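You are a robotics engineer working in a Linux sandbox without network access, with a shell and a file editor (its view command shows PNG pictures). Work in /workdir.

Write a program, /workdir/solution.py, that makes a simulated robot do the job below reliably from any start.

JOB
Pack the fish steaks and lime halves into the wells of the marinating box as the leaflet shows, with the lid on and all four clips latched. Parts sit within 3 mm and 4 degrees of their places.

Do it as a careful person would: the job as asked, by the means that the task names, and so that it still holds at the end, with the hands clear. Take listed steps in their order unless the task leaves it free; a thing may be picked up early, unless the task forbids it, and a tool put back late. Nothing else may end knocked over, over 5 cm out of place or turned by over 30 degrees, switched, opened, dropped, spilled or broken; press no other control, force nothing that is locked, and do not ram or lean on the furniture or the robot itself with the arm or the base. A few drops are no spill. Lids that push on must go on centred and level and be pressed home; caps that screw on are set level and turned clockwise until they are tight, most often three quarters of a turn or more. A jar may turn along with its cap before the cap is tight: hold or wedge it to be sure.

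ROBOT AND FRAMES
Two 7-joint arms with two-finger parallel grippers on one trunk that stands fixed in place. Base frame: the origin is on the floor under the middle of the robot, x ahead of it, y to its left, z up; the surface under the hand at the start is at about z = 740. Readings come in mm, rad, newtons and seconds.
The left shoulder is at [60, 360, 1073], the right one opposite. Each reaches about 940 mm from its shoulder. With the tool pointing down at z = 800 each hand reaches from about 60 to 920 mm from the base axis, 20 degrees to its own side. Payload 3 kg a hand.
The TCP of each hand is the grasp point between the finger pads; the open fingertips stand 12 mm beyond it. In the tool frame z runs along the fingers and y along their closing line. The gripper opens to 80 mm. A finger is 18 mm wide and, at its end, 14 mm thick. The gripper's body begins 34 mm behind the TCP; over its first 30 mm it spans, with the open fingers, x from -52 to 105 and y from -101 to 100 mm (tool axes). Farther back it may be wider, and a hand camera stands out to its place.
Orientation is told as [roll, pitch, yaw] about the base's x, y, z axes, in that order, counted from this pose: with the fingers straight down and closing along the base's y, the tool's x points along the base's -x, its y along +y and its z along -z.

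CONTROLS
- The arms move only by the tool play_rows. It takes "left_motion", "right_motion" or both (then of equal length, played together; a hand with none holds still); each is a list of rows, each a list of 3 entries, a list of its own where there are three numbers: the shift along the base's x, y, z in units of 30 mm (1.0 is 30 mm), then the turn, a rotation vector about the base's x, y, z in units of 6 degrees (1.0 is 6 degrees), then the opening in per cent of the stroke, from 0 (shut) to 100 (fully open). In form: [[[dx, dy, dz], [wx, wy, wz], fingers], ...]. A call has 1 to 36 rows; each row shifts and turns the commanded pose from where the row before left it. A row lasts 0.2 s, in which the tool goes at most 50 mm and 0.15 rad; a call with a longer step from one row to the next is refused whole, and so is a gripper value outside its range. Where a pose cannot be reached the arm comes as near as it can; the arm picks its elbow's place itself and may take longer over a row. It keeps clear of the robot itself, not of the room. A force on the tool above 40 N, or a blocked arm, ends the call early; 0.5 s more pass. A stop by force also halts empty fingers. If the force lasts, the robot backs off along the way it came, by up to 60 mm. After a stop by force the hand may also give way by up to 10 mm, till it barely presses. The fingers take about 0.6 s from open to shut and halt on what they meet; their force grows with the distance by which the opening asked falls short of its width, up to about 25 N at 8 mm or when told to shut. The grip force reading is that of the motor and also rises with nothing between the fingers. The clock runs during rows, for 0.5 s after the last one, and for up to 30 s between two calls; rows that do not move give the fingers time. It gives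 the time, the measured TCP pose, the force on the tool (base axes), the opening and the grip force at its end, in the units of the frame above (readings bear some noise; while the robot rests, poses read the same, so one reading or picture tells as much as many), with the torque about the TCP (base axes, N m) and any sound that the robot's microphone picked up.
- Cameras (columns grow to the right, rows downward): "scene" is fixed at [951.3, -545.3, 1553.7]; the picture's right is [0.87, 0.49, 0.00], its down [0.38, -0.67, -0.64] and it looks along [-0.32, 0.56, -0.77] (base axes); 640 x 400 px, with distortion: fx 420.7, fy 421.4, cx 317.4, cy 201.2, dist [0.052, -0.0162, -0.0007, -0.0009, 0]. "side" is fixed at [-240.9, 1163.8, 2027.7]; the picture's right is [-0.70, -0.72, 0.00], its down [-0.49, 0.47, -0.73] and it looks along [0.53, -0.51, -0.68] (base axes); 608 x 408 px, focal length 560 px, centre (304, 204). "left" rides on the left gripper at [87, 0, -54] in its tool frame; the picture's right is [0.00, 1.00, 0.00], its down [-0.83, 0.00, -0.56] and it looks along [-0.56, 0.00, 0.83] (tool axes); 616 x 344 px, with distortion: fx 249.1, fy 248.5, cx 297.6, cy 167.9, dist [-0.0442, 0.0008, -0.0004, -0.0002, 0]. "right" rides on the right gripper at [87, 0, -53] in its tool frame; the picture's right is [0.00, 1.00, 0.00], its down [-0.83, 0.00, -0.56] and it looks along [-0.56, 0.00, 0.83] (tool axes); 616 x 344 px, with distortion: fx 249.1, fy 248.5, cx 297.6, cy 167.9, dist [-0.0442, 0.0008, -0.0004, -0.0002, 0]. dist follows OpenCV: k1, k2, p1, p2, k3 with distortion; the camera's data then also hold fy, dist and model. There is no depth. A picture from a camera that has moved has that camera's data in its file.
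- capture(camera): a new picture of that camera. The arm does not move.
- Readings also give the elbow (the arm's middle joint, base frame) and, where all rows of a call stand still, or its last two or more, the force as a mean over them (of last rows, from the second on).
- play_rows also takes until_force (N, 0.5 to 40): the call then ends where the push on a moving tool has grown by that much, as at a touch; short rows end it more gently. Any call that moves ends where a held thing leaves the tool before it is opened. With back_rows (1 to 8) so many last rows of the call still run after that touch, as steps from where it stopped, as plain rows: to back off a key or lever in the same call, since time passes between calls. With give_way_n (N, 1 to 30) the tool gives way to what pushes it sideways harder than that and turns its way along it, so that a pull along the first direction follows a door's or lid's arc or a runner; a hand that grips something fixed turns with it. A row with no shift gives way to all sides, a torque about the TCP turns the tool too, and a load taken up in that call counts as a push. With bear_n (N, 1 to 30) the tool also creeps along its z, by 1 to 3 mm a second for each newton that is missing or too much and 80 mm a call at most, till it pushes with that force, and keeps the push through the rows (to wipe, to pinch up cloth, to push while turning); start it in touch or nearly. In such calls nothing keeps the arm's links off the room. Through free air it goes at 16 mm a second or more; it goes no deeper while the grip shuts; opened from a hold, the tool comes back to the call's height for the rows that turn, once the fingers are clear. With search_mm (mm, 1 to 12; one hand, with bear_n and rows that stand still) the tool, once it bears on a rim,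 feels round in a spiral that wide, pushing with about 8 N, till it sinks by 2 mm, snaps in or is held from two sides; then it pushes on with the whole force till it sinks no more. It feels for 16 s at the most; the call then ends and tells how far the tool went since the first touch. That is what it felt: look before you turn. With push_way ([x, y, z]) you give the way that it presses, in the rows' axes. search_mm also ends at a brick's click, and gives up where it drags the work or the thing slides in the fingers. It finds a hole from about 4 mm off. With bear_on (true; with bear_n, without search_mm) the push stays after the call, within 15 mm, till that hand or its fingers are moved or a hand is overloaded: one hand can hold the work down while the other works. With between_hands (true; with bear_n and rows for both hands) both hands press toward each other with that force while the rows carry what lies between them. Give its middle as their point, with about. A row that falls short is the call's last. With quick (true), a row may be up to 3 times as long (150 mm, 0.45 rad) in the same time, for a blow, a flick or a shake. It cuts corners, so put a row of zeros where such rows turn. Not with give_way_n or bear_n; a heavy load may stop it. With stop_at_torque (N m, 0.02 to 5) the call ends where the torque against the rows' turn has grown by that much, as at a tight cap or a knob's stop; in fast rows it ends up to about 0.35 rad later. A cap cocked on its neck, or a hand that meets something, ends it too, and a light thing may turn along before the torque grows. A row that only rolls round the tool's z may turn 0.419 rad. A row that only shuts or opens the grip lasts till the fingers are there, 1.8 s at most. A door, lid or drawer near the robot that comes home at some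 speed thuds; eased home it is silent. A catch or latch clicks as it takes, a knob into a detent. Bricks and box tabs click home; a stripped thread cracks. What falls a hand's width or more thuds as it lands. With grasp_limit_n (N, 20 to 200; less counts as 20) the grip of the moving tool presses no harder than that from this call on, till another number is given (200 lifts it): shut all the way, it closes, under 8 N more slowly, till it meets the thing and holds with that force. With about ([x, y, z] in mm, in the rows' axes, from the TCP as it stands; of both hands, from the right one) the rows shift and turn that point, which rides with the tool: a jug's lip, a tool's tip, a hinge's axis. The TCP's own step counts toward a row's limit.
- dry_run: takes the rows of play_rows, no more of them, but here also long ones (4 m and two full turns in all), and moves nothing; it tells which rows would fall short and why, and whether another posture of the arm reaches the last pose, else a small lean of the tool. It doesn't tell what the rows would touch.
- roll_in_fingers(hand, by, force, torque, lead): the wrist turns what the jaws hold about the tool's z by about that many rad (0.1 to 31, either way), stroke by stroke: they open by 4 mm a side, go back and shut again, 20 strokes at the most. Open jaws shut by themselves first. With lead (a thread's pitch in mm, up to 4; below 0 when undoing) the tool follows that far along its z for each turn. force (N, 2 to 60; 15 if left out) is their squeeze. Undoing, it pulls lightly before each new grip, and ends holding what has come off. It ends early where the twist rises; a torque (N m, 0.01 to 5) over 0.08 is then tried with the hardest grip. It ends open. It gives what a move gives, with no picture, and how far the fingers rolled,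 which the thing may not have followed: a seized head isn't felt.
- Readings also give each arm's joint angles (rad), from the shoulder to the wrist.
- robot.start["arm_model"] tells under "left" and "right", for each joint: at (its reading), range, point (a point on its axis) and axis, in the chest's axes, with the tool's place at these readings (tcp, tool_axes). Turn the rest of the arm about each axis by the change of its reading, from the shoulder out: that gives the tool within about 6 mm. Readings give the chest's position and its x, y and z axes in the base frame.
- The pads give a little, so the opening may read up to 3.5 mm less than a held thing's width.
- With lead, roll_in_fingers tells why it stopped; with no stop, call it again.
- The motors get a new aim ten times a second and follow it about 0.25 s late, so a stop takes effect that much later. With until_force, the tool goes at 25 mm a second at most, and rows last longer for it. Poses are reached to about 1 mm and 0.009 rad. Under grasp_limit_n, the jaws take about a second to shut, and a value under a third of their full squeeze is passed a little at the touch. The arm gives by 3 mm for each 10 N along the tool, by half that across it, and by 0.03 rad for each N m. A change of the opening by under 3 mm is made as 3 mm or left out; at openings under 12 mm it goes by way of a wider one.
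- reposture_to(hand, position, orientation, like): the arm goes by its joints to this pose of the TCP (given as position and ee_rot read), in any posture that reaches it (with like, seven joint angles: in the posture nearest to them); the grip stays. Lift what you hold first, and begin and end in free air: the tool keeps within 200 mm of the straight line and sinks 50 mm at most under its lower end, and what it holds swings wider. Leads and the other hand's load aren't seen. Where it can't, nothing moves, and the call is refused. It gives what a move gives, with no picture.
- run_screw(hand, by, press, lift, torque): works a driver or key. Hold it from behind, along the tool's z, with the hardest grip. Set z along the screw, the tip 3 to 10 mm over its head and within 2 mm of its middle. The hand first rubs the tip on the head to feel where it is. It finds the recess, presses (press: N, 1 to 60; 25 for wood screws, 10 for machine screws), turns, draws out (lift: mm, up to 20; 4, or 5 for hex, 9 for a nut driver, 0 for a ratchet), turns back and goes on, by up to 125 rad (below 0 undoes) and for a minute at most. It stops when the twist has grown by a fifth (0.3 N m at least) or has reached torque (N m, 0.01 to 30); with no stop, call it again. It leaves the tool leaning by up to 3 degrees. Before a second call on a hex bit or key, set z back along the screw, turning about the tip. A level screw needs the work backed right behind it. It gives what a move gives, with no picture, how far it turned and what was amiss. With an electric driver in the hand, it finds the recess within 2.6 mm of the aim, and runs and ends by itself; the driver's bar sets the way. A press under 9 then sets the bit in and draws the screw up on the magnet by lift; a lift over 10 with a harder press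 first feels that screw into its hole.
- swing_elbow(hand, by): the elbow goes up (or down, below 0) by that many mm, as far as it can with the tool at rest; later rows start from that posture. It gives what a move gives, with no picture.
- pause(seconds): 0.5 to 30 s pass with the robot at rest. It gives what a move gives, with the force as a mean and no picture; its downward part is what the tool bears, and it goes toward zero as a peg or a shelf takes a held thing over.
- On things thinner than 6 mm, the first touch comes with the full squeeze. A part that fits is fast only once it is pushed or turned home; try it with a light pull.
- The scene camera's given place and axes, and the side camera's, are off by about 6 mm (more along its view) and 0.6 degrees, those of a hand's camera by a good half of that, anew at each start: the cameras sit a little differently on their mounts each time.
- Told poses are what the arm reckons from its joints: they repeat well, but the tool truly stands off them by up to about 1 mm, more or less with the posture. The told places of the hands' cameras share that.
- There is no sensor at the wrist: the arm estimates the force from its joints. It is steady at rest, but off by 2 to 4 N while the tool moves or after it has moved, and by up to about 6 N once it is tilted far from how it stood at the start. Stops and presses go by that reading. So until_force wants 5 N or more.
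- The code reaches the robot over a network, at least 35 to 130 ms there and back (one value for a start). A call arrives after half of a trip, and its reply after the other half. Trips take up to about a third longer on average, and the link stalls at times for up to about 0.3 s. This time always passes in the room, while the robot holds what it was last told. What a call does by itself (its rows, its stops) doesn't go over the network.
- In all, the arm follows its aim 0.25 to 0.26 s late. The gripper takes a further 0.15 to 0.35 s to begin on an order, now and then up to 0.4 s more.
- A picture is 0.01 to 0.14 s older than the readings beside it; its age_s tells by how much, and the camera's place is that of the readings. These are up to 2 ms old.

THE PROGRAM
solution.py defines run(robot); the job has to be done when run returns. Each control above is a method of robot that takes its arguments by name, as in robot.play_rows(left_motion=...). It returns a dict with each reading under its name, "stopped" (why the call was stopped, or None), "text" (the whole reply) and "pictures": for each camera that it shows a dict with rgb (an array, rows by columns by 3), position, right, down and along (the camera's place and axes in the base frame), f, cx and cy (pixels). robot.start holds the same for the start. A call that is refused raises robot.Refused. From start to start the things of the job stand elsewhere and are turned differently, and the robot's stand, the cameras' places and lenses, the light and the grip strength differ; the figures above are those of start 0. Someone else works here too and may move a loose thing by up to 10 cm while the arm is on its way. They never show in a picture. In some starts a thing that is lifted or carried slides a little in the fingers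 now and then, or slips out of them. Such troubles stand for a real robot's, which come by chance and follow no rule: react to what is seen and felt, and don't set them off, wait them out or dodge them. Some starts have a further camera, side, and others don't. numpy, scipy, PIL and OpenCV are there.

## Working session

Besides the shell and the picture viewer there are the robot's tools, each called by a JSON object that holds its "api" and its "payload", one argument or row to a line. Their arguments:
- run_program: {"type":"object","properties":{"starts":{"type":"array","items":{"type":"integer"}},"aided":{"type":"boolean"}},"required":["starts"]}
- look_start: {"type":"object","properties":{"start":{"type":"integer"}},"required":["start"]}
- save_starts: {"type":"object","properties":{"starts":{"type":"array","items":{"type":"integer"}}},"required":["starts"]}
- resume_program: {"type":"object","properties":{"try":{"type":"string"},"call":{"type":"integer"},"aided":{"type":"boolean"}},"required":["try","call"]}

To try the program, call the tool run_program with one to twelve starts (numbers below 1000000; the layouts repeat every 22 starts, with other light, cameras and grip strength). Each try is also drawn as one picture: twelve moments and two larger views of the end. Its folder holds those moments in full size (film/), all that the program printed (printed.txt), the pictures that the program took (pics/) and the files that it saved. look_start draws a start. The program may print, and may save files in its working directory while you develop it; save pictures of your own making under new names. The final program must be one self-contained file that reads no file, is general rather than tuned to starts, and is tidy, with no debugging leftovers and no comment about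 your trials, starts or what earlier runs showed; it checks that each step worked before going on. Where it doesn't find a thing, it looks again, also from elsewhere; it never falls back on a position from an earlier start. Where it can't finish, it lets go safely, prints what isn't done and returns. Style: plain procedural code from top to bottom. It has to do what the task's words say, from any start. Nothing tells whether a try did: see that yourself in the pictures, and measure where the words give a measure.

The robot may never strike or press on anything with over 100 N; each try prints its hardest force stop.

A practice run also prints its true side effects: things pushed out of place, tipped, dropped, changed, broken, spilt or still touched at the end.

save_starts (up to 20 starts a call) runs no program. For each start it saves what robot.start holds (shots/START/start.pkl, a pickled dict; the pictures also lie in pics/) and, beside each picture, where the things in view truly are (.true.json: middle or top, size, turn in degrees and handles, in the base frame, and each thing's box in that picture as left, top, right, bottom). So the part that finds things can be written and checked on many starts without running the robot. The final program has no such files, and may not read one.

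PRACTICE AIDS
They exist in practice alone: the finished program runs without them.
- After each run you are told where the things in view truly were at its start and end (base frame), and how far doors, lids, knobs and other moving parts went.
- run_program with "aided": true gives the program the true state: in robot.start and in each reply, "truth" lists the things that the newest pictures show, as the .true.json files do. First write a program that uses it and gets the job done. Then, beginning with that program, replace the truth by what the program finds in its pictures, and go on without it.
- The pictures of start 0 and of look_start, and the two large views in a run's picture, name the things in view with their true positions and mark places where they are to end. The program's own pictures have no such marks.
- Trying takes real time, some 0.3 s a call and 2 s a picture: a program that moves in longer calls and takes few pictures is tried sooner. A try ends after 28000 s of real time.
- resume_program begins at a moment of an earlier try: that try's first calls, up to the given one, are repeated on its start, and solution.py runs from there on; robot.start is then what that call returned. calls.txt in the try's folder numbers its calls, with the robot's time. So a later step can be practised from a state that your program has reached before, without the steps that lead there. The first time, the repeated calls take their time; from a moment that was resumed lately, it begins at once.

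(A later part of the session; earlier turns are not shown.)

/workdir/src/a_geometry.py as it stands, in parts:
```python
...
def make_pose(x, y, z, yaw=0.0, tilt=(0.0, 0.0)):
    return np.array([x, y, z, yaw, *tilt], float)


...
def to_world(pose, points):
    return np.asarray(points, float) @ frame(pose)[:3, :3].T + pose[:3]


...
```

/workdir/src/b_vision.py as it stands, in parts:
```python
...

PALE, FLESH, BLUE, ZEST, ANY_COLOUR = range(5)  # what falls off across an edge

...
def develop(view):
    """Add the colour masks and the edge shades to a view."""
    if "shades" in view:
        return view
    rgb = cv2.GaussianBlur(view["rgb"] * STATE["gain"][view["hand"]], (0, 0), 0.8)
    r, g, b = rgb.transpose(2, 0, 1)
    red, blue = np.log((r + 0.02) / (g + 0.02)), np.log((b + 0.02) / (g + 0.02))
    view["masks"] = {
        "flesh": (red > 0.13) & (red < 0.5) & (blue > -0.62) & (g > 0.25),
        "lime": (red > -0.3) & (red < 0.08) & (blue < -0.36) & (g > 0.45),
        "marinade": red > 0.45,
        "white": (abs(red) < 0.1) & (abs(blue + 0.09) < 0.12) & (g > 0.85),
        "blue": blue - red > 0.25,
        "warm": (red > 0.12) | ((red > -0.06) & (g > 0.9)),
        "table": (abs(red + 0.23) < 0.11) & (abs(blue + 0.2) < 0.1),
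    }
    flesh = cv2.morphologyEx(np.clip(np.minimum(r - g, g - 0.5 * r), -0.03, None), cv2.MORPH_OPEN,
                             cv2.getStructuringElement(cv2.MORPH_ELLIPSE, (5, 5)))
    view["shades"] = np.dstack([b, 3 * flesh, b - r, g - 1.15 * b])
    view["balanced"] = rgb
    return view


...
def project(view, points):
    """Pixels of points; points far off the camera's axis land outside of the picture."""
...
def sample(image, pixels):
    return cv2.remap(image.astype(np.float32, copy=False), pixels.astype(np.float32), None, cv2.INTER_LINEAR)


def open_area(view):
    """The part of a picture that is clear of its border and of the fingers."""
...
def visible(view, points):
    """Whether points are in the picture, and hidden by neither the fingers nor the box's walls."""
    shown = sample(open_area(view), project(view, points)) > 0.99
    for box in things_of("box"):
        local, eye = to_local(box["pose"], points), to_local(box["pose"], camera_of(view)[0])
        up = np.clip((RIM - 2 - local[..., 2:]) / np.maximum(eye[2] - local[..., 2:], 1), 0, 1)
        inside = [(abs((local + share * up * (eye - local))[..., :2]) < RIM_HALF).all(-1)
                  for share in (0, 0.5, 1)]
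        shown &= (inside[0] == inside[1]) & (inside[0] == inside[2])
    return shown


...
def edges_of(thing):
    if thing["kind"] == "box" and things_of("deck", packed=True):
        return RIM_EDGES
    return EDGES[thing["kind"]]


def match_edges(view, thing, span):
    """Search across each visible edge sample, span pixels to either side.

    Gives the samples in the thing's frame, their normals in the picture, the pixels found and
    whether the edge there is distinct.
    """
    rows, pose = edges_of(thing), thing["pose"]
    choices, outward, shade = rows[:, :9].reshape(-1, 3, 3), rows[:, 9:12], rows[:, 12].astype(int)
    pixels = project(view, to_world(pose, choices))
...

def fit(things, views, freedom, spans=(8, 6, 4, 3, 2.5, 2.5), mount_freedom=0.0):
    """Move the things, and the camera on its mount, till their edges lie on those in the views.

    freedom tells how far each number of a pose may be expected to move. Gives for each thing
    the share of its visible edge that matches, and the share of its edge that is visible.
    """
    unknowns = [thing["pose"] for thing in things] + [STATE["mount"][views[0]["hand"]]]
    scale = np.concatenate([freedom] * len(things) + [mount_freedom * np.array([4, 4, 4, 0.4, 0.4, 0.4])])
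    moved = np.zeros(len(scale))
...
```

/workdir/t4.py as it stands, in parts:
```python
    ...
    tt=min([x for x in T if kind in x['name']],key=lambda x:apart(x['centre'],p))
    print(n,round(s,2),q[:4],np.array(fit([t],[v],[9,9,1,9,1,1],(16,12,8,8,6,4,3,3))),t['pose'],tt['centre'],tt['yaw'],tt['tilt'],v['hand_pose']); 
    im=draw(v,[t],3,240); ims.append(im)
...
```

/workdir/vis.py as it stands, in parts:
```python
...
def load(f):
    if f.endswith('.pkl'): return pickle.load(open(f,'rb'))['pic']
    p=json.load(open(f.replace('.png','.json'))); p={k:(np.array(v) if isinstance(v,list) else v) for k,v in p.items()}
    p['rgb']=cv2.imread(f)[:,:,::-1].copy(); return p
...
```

View /workdir/tmp/m2.png

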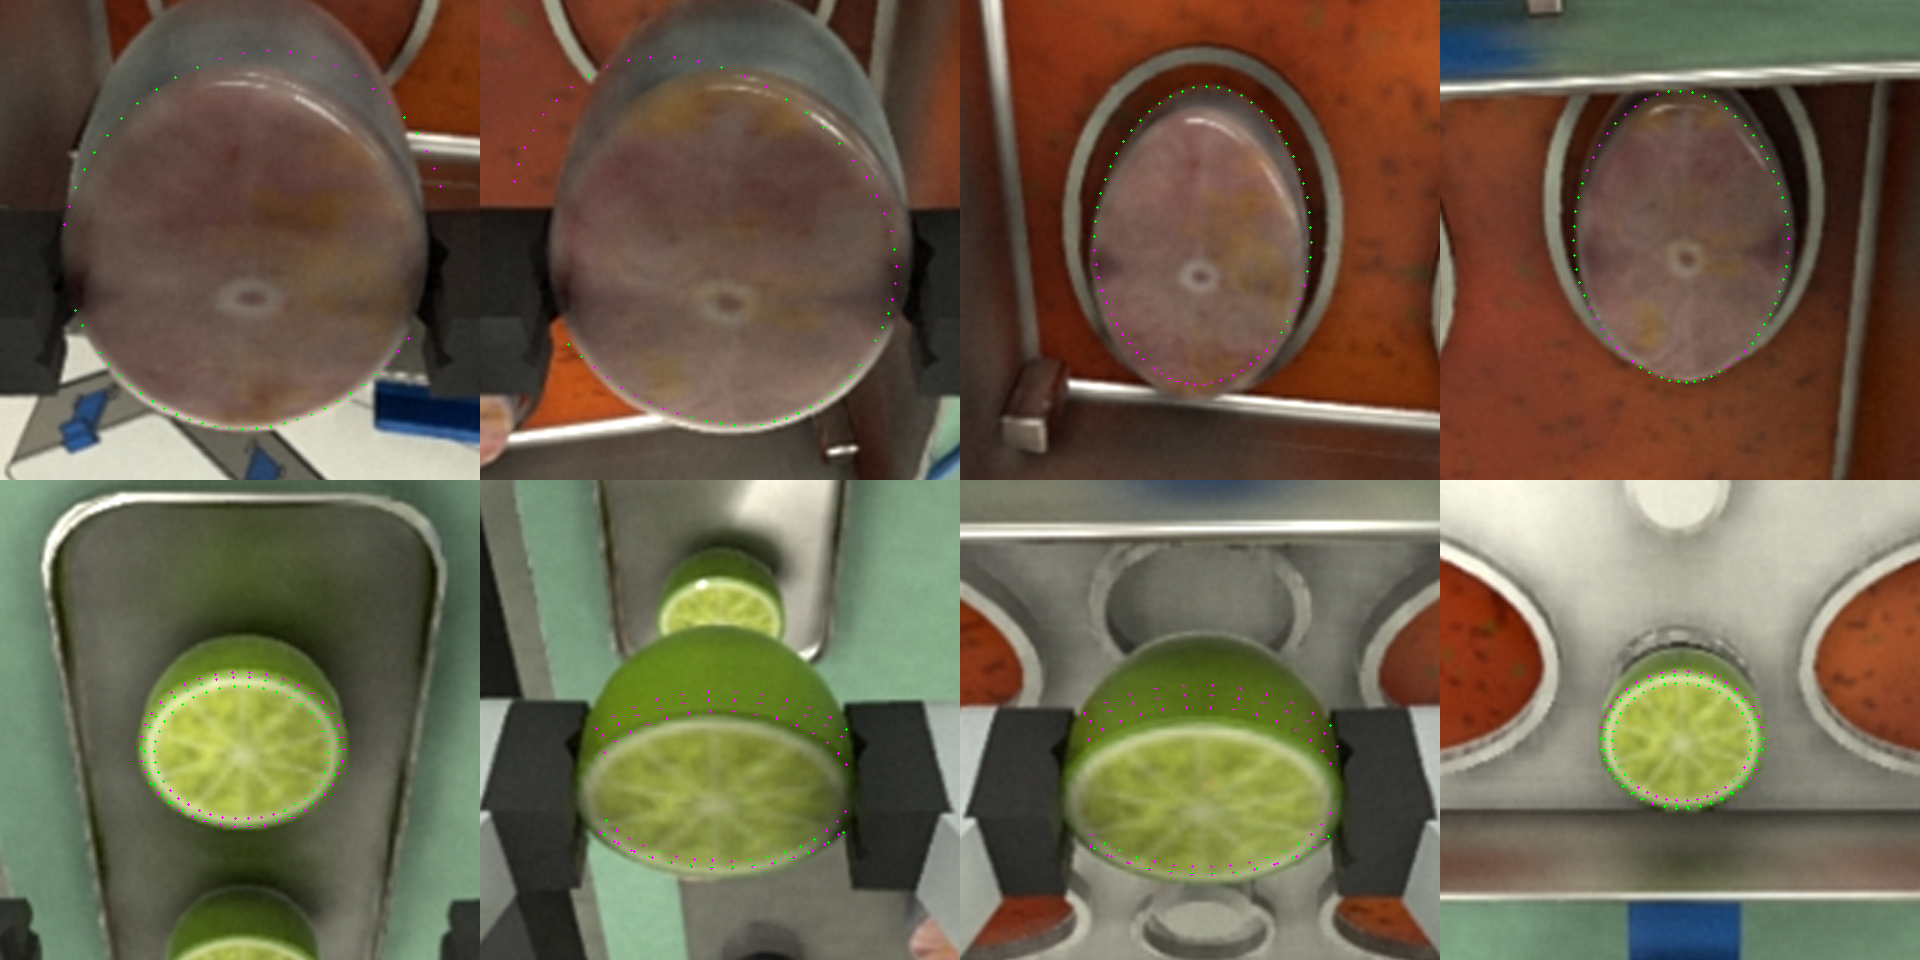

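```bash
cd /workdir && python3 - <<'EOF'
s=open('src/b_vision.py').read()
a=s.index('def match_edges'); b=s.index('def fit(')
s=s[:a]+'''def edge_profiles(view, thing, span):
    """How the shade falls off across each visible edge sample, span pixels to either side.

    Gives the samples in the thing's frame, their pixels, their normals in the picture, the
    steps along those normals and the fall at each step.
    """
    rows, pose = edges_of(thing), thing["pose"]
    choices, outward, shade = rows[:, :9].reshape(-1, 3, 3), rows[:, 9:12], rows[:, 12].astype(int)
    pixels = project(view, to_world(pose, choices))
    along = project(view, to_world(pose, choices[:, 0] + 0.1 * np.cross([0, 0, 1], outward))) - pixels[:, 0]
    normals = along[:, ::-1] * (-1, 1) / np.maximum(np.linalg.norm(along, axis=1, keepdims=True), 1e-9)
    each = np.arange(len(rows))
    outermost = each, np.einsum("nkj,nj->nk", pixels, normals).argmax(1)
    points, pixels = choices[outermost], pixels[outermost]
    steps = np.arange(-span - 1.5, span + 1.6, 0.5)
    lines = [pixels[:, None] + normals[:, None] * steps[:, None] + aside * normals[:, None, ::-1] * (1, -1)
             for aside in (-1.5, 0, 1.5)]
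    shades = np.mean([sample(develop(view)["shades"], line)[each, :, shade] for line in lines], 0)
    fall = (shades[:, :-4] - shades[:, 4:]) * (sample(view["open"], lines[1][:, 2:-2]) > 0)
    keep = visible(view, to_world(pose, points)[None])[0]
    return points[keep], pixels[keep], normals[keep], steps[2:-2], fall[keep]


def snap_to_edges(thing, views):
    """Give a thing the nearby place and yaw at which its edges are the most distinct."""
    size = abs(edges_of(thing)[:, 0]).max()
    units = [make_pose(0.6, 0, 0), make_pose(0, 0.6, 0), make_pose(0, 0, 0, 60 / size)]
    shifts = np.mgrid[-12:13, -12:13, -8:9].reshape(3, -1).T
    votes = np.zeros(len(shifts))
    for view in views:
        points, pixels, normals, steps, fall = edge_profiles(view, thing, 30)
        slopes = [((project(view, to_world(thing["pose"] + step, points)) - pixels) * normals).sum(1)
                  for step in units]
        for slope, profile in zip(np.transpose(slopes), np.tanh(fall / 0.2)):
            votes += np.interp(shifts @ slope, steps, profile, 0, 0)
    if votes.any():
        thing["pose"] += shifts[votes.argmax()] @ units


def match_edges(view, thing, span):
    """For each visible edge sample: its point, its normal, the pixel found and whether it is distinct."""
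    points, pixels, normals, steps, fall = edge_profiles(view, thing, span)
    before, here, after, steps = fall[:, :-2], fall[:, 1:-1], fall[:, 2:], steps[1:-1]
    merit = np.sqrt(np.maximum(here, 0)) * (here >= before) * (here > after) * (1 - 0.5 * (steps / span) ** 2)
    peak = np.arange(len(points)), merit.argmax(1)
    bend = np.minimum(before[peak] - 2 * here[peak] + after[peak], -1e-6)
    offset = steps[peak[1]] + np.clip(0.25 * (before[peak] - after[peak]) / bend, -0.5, 0.5)
    return points, normals, pixels + normals * offset[:, None], (here[peak] > 0.04) & (merit[peak] > 0)


'''+s[b:]
s=s.replace("PALE, FLESH, BLUE, ZEST, ANY_COLOUR = range(5)","PALE, FLESH, BLUE, ZEST = range(4)")
s=s.replace('''    view["balanced"] = rgb
''','''    view["open"] = open_area(view)
''')
s=s.replace('shown = sample(open_area(view), project(view, points)) > 0.99','shown = sample(develop(view)["open"], project(view, points)) > 0.99')
open('src/b_vision.py','w').write(s)
EOF
sed -i 's/np.array(fit(\[t\],\[v\],\[9,9,1,9,1,1\],(16,12,8,8,6,4,3,3)))/snap_to_edges(t,[v]),t["pose"][:4].copy(),np.array(fit([t],[v],[9,9,1,9,1,1],(4,3,3,3)))/' t4.py; time python3 t4.py | head -8
```

```text
d0 0.62 [576. 285. 809.  20.] None [578.4  284.4  809.    28.23] [[0.83 0.84]] [577.99 283.84 809.39  26.14  -6.84  -4.27] [578.0, 285.0, 819.0] 26.0 8 [576.8  286.3  829.8   26.87  -7.16  -3.63]
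d1 0.61 [407. 291. 809.  40.] None [408.8  294.   809.    30.12] [[0.6  0.86]] [408.9  294.78 809.34  26.95   7.26   3.28] [411.0, 294.0, 819.0] 26.0 8 [410.5  291.9  830.1   26.7    7.17   3.6 ]
g0 0.83 [575. 282. 746.  30.] None [578.6  283.8  746.    26.71] [[0.67 1.  ]] [578.58 283.6  746.25  29.1    0.19  -0.3 ] [579.0, 284.0, 755.0] 26.0 0 [576.   286.2  849.1   26.87  -7.16  -3.63]
g1 0.92 [409. 292. 746.  30.] None [410.8  293.8  746.    28.35] [[0.7 1. ]] [410.45 293.45 746.47  25.12   0.21  -0.43] [411.0, 294.0, 755.0] 26.0 0 [410.1  291.5  849.3   27.21   7.13   3.8 ]
lime_a0 0.94 [259. 181. 744.   0.] None [257.8 179.2 744.   17. ] [[0.62 1.  ]] [257.9  178.55 743.57  17.01  -0.08   0.17] [259.0, 179.0, 754.0] -90.0 0 [258.9  178.2  810.2  -89.9   -0.     0.11]
lime_b0 0.66 [259. 185. 840.   0.] None [259.  179.6 840.   27.2] [[0.55 0.82]] [258.87 178.4  839.17  27.21   0.47  -0.47] [259.0, 180.0, 850.0] -90.0 0 [259.2  178.5  860.1  -89.9   -0.11   0.11]
lime_c0 0.71 [465. 344. 795.   0.] None [467.4 338.6 795.   27.2] [[0.59 0.79]] [467.84 337.39 794.35  27.21   0.1    0.52] [469.0, 339.0, 805.0] -64.0 0 [469.4  337.6  814.9  -63.31   0.2    0.1 ]
lime_d1 1.0 [517. 242. 776.   0.] None [517.6 240.2 776.   23.8] [[0.75 1.  ]] [517.83 239.76 775.7   23.81   0.     0.01] [519.0, 240.0, 786.0] -63.0 0 [519.2  239.3  880.4  -63.03   0.     0.  ]
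real	0m0.979s
user	0m1.046s
sys	0m0.097s
```

View /workdir/tmp/m2.png

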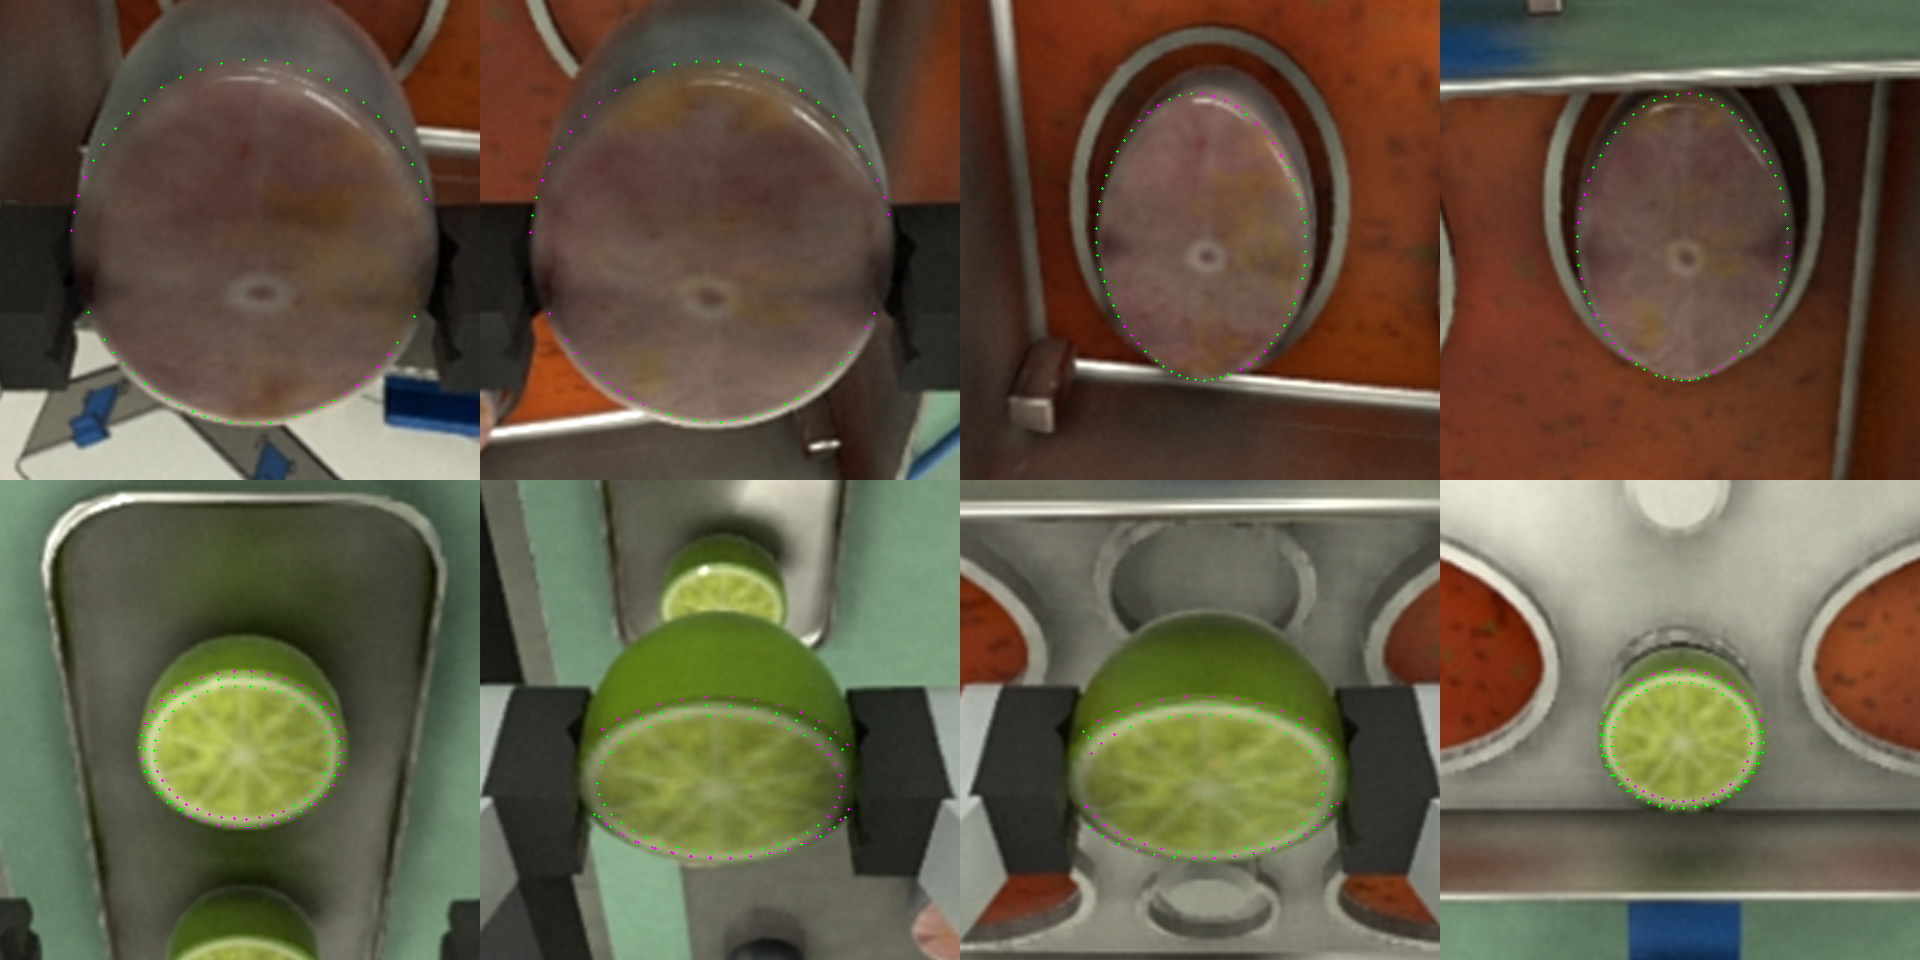

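```bash
cd /workdir && cat ex5.py | head -70; cut -c1-170 runs/008_start0/printed.txt | head -90; ls runs/009_start2/pics | head -14; df -h . | tail -1; python3 -c "
import pickle;s=pickle.load(open('shots/0/start.pkl','rb'));print(s['arm_model']['left']['range'],s['arm_model']['right']['point'][0], s['pictures']['left'].keys())"
```

```text
def dry(h,p,R):
    p0,Ra=S.get(h+'cmd') or pose(h); d=np.array(p,float)-p0; w=Rot.from_matrix(R@Ra.T).as_rotvec()
    return S['robot'].dry_run(**{h+'_motion':[[list(d/30),list(np.degrees(w)/6),100]]})
def run(robot):
    init(robot); h='left'
    for tilt,rr in ((0,790),(0,800),(0,810),(30,870),(30,880),(30,890),(45,890),(45,900)):
        r=dry(h,[60+rr,360,800],ori(0,-tilt)); print(tilt,rr,{k:v for k,v in r.items() if k not in('truth','text','pictures')})
    print('LID'); R=ori(12)
    move(h,[780,520,900],R,op=0); fine(h,[825,530,775],R); r=snap(h,'l0')
    r=move(h,[825,530,750],R,step=2,until_force=6); print(r['left_joint angles'])
    z=r['left_position'][2]
    for dz,x in ((1,795),(2,765),(3,735)):
        p=S.get('leftcmd') or pose(h); move(h,[p[0][0],530,z-dz],R)
        r=move(h,[x,530,z-dz],R,step=8); print(sh(tru(r,'lid')))
    move(h,[735,530,950],R); move(h,[500,450,950],R)
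    h='right'
    print('DRAG'); s=(690,-285);R=ori(0); move(h,[*s,900],R,op=0);fine(h,[s[0]-15,s[1],785],R); r=snap(h,'s0')
    r=move(h,[s[0]-15,s[1],765],R,step=1,until_force=5); z=r['right_position'][2]
    for dz,x in ((0.5,655),(1,635),(1.5,615)):
        p=S.get('rightcmd') or pose(h); move(h,[p[0][0],s[1],z-dz],R)
        r=move(h,[x,s[1],z-dz],R,step=5); print(sh(tru(r,'steak',(x,s[1]))))
    move(h,[615,s[1],850],R)
    for s,yaw,sk in (((551,-108),-30,30),((604,-221),96,-45),((663,-97),98,-60),((742,-83),109,-90),((681,-203),109,-75)):
        print('SKEW',sk); S['quiet']=1
        R=ori(yaw+sk); move(h,[*s,850],R,op=100); fine(h,[*s,790],R); snap(h,'k%d'%sk); move(h,[*s,759],R,step=4,until_force=6)
        w=2*np.hypot(38*np.sin(np.radians(sk)),24*np.cos(np.radians(sk)))
        for k in range(8):
            w-=3.1; r=grip(h,w,3)
            if r['right_finger_force']>3.5: break
        r=move(h,[*s,800],R,step=15,extra=5); print(r['right_opening'],r['right_finger_force'],sh(tru(r,'steak',s))); move(h,[*s,760],R,step=10); grip(h,80); move(h,[*s,850],R)
    S['quiet']=0
    move(h,[800,-360,850],ori(0,-45))
    for rr in (880,890,900,905,910,920):
        r=fine(h,[60+rr,-360,850],ori(0,-45)); print(r['right_joint angles'],r['text'].split('\n')[-1])
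0 790 {'stopped': None, 'every row is in reach': ''}
0 800 {'stopped': None, 'every row is in reach': ''}
0 810 {'stopped': None, 'left hand would fall short': 'row 1 (row 1: the arm is stretched; short by 7.0 mm and 0.0 rad; no clear posture reaches the last pose from here; 
30 870 {'stopped': None, 'every row is in reach': ''}
30 880 {'stopped': None, 'every row is in reach': ''}
30 890 {'stopped': None, 'left hand would fall short': 'row 1 (row 1: the arm is stretched; short by 5.0 mm and 0.0 rad; no clear posture reaches the last pose from here)
45 890 {'stopped': None, 'every row is in reach': ''}
45 900 {'stopped': None, 'every row is in reach': ''}
LID
left -> [780 520 900] at [779.5 520.7 901.1] aerr 0.41 F [1.0, 0.7, 0.2] op 0.0 19.9 t 3.0
left -> [825 530 775] at [824.7 530.  775.3] aerr 0.15 F [0.2, 1.8, 0.8] op 0.0 19.7 t 4.6
STOP stopped in row 11 (left hand): the force on the tool changed by as much as was asked; the 
left -> [825 530 750] at [825.4 530.  762.1] aerr 0.15 F [0.7, 0.9, 1.2] op 0.0 19.6 t 7.3
[-0.18, 1.237, -0.075, 0.883, 0.086, 1.023, -0.038]
left -> [825.4 530.  761.1] at [824.5 530.2 761.9] aerr 0.15 F [0.2, 0.7, 3.9] op 0.0 19.7 t 8.1
left -> [795.  530.  761.1] at [794.1 530.1 761.9] aerr 0.19 F [2.7, 1.3, 4.2] op 0.0 19.8 t 9.5
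[[901.0, 546.0, 756.0], 179.0, 0, [740.0, 772.0]]
left -> [795.  530.  760.1] at [794.1 530.1 761.9] aerr 0.15 F [1.8, 1.7, 5.8] op 0.0 19.5 t 10.3
left -> [765.  530.  760.1] at [764.2 530.3 762. ] aerr 0.16 F [1.2, -0.7, 5.7] op 0.0 19.9 t 11.7
[[871.0, 547.0, 756.0], 179.0, 0, [740.0, 772.0]]
left -> [765.  530.  759.1] at [764.2 530.3 762. ] aerr 0.03 F [-0.7, -0.8, 7.9] op 0.0 20.4 t 12.5
left -> [735.  530.  759.1] at [735.1 530.  762. ] aerr 0.26 F [2.4, -0.2, 5.6] op 0.0 19.5 t 13.9
[[842.0, 546.0, 756.0], 179.0, 0, [740.0, 772.0]]
left -> [735 530 950] at [733.7 530.6 950.3] aerr 0.19 F [0.1, 1.7, 1.9] op 0.0 19.8 t 15.6
left -> [500 450 950] at [499.3 450.5 950. ] aerr 0.15 F [-0.2, 0.6, 0.9] op 0.0 19.7 t 18.1
DRAG
right -> [ 690 -285  900] at [ 690.1 -285.5  900.8] aerr 0.17 F [0.0, -0.1, 1.1] op 0.0 19.7 t 19.9
right -> [ 675 -285  785] at [ 675.2 -284.7  785.3] aerr 0.2 F [0.4, -0.2, -1.0] op 0.0 19.6 t 21.5
STOP stopped in row 15 (right hand): the force on the tool changed by as much as was asked; the
right -> [ 675 -285  765] at [ 675.4 -284.9  773.2] aerr 0.2 F [0.9, -2.3, 1.6] op 0.0 19.1 t 25.1
right -> [ 675.4 -285.   772.7] at [ 675.4 -284.9  773.2] aerr 0.2 F [0.9, -2.2, 1.4] op 0.0 19.6 t 25.9
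right -> [ 655.  -285.   772.7] at [ 655.4 -284.8  772.6] aerr 0.24 F [-0.1, -0.3, 0.9] op 0.0 19.9 t 27.4
[[681.0, -285.0, 751.0], -173.0, 1, [741.0, 760.0]]
right -> [ 655.  -285.   772.2] at [ 654.2 -285.2  772.8] aerr 0.16 F [0.1, 0.4, 1.5] op 0.0 20.0 t 28.2
right -> [ 635.  -285.   772.2] at [ 634.7 -284.9  772.8] aerr 0.21 F [2.0, -0.5, 1.9] op 0.0 19.6 t 29.6
[[661.0, -285.0, 751.0], -174.0, 0, [742.0, 760.0]]
right -> [ 635.  -285.   771.7] at [ 634.7 -284.9  772.8] aerr 0.16 F [2.0, -0.4, 2.2] op 0.0 19.4 t 30.4
right -> [ 615.  -285.   771.7] at [ 614.6 -285.   772.6] aerr 0.16 F [2.5, 0.1, 3.2] op 0.0 19.4 t 31.8
[[641.0, -286.0, 751.0], -174.0, 0, [742.0, 760.0]]
right -> [ 615 -285  850] at [ 614.8 -285.5  849.4] aerr 0.2 F [1.9, -0.1, 0.1] op 0.0 19.6 t 32.9
SKEW 30
grip 53.22051136131489 53.0 0.4 [550.9, -108.3, 758.5] [0.9, -0.6, -0.3] None []
grip 50.12051136131489 51.3 5.4 [550.9, -108.4, 758.6] [1.0, -0.8, -0.1] None []
51.3 4.8 [[552.0, -109.0, 792.0], -28.0, 0, [783.0, 801.0]]
grip 80 79.9 0.1 [551.0, -108.2, 759.8] [-0.6, -1.7, -0.5] None []
SKEW -45
grip 60.46099432828281 60.5 1.0 [604.2, -221.2, 758.5] [-0.2, -0.3, -0.6] None []
grip 57.36099432828281 59.2 6.7 [604.1, -221.2, 758.5] [-0.1, -0.5, -0.8] None []
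59.2 6.6 [[604.0, -221.0, 792.0], -84.0, 0, [783.0, 801.0]]
grip 80 79.9 0.0 [603.3, -221.3, 759.5] [-0.4, 0.3, -0.3] None []
SKEW -60
grip 66.95711955254798 67.3 0.3 [663.3, -96.8, 758.6] [0.9, -0.9, -0.8] None []
grip 63.85711955254798 63.6 1.0 [663.3, -96.8, 758.7] [0.9, -0.9, -0.8] None []
grip 60.75711955254798 61.5 2.4 [663.3, -96.8, 758.7] [0.9, -0.8, -0.8] None []
grip 57.657119552547975 59.8 8.4 [663.3, -96.8, 758.7] [1.0, -1.0, -0.8] None []
59.8 8.1 [[664.0, -97.0, 792.0], -93.0, 0, [782.0, 801.0]]
grip 80 79.9 0.1 [663.3, -96.5, 759.3] [0.7, 0.1, 0.2] None []
SKEW -90
grip 72.9 74.5 4.2 [741.9, -83.2, 758.4] [-0.5, -1.9, 0.6] None []
74.5 4.2 [[742.0, -83.0, 791.0], -71.0, 0, [782.0, 800.0]]
grip 80 79.9 0.1 [742.1, -83.0, 759.4] [0.8, -1.0, -0.4] None []
SKEW -75
grip 71.35414764114748 72.1 2.8 [681.0, -203.1, 758.1] [0.1, -0.3, -0.6] None []
grip 68.25414764114748 70.4 8.0 [681.0, -203.1, 758.1] [0.0, -0.2, -0.7] None []
STOP stopped in row 4 (right hand): the held thing left the tool; the commanded pose is now the
67.7 0.0 [[681.0, -203.0, 751.0], -75.0, 0, [742.0, 760.0]]
grip 80 79.9 0.2 [683.6, -203.4, 772.0] [-0.5, -0.4, 0.2] None []
right -> [ 800 -360  850] at [ 800.1 -358.8  849.7] aerr 0.32 F [-2.1, 0.2, 0.2] op 79.9 0.0 t 114.4
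right -> [ 940 -360  850] at [ 940.5 -359.9  848.9] aerr 0.3 F [-3.6, 0.1, -0.8] op 79.9 0.1 t 116.9
[0.002, 1.187, -0.002, 1.079, 0.005, 0.091, -0.009] chest axes: [[1.0, 0.0, 0.0], [0.0, 1.0, 0.0], [0.0, 0.0, 1.0]]
right -> [ 950 -360  850] at [ 949.7 -359.3  849.8] aerr 0.3 F [-2.2, -0.9, -1.0] op 79.9 0.0 t 118.1
[0.002, 1.23, -0.003, 0.991, 0.005, 0.133, -0.007] chest axes: [[1.0, 0.0, 0.0], [0.0, 1.0, 0.0], [0.0, 0.0, 1.0]]
right -> [ 960 -360  850] at [ 960.1 -359.8  849.4] aerr 0.3 F [-3.3, 0.2, -0.9] op 79.9 0.0 t 119.3
[0.002, 1.297, -0.002, 0.866, 0.005, 0.192, -0.007] chest axes: [[1.0, 0.0, 0.0], [0.0, 1.0, 0.0], [0.0, 0.0, 1.0]]
right -> [ 965 -360  850] at [ 964.3 -359.7  849.5] aerr 0.3 F [-3.4, -1.1, -0.1] op 79.9 0.1 t 120.5
[0.002, 1.332, -0.003, 0.799, 0.003, 0.223, -0.005] chest axes: [[1.0, 0.0, 0.0], [0.0, 1.0, 0.0], [0.0, 0.0, 1.0]]
right -> [ 970 -360  850] at [ 969.9 -360.2  849.2] aerr 0.3 F [-1.6, -0.1, -2.7] op 79.9 0.1 t 121.7
[0.002, 1.391, -0.003, 0.689, 0.003, 0.274, -0.007] chest axes: [[1.0, 0.0, 0.0], [0.0, 1.0, 0.0], [0.0, 0.0, 1.0]]
right -> [ 980 -360  850] at [ 973.8 -359.7  850.2] aerr 0.28 F [-2.1, -0.8, -0.8] op 79.9 0.1 t 122.5
[0.002, 1.459, -0.003, 0.56, 0.003, 0.337, -0.005] chest axes: [[1.0, 0.0, -0.0001], [0.0, 1.0, 0.0], [0.0001, 0.0, 1.0]]
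000_left.json
000_left.png
000_right.json
000_right.png
000_scene.json
000_scene.png
000_side.json
000_side.png
002_left.json
002_left.png
004_left.json
004_left.png
007_left.json
007_left.png
/dev/vda        252G  1.6G   80G   2% /
[[-2.86234, 2.86234], [-1.72788, 1.72788], [-2.86234, 2.86234], [0.10472, 3.03687], [-2.86234, 2.86234], [-0.57596, 3.12414], [-3.64774, 2.07694]] [60.0, -360.0, 0.0] dict_keys(['position', 'right', 'down', 'along', 'f', 'cx', 'cy', 'fy', 'dist', 'model', 'age_s', 'rgb'])
```

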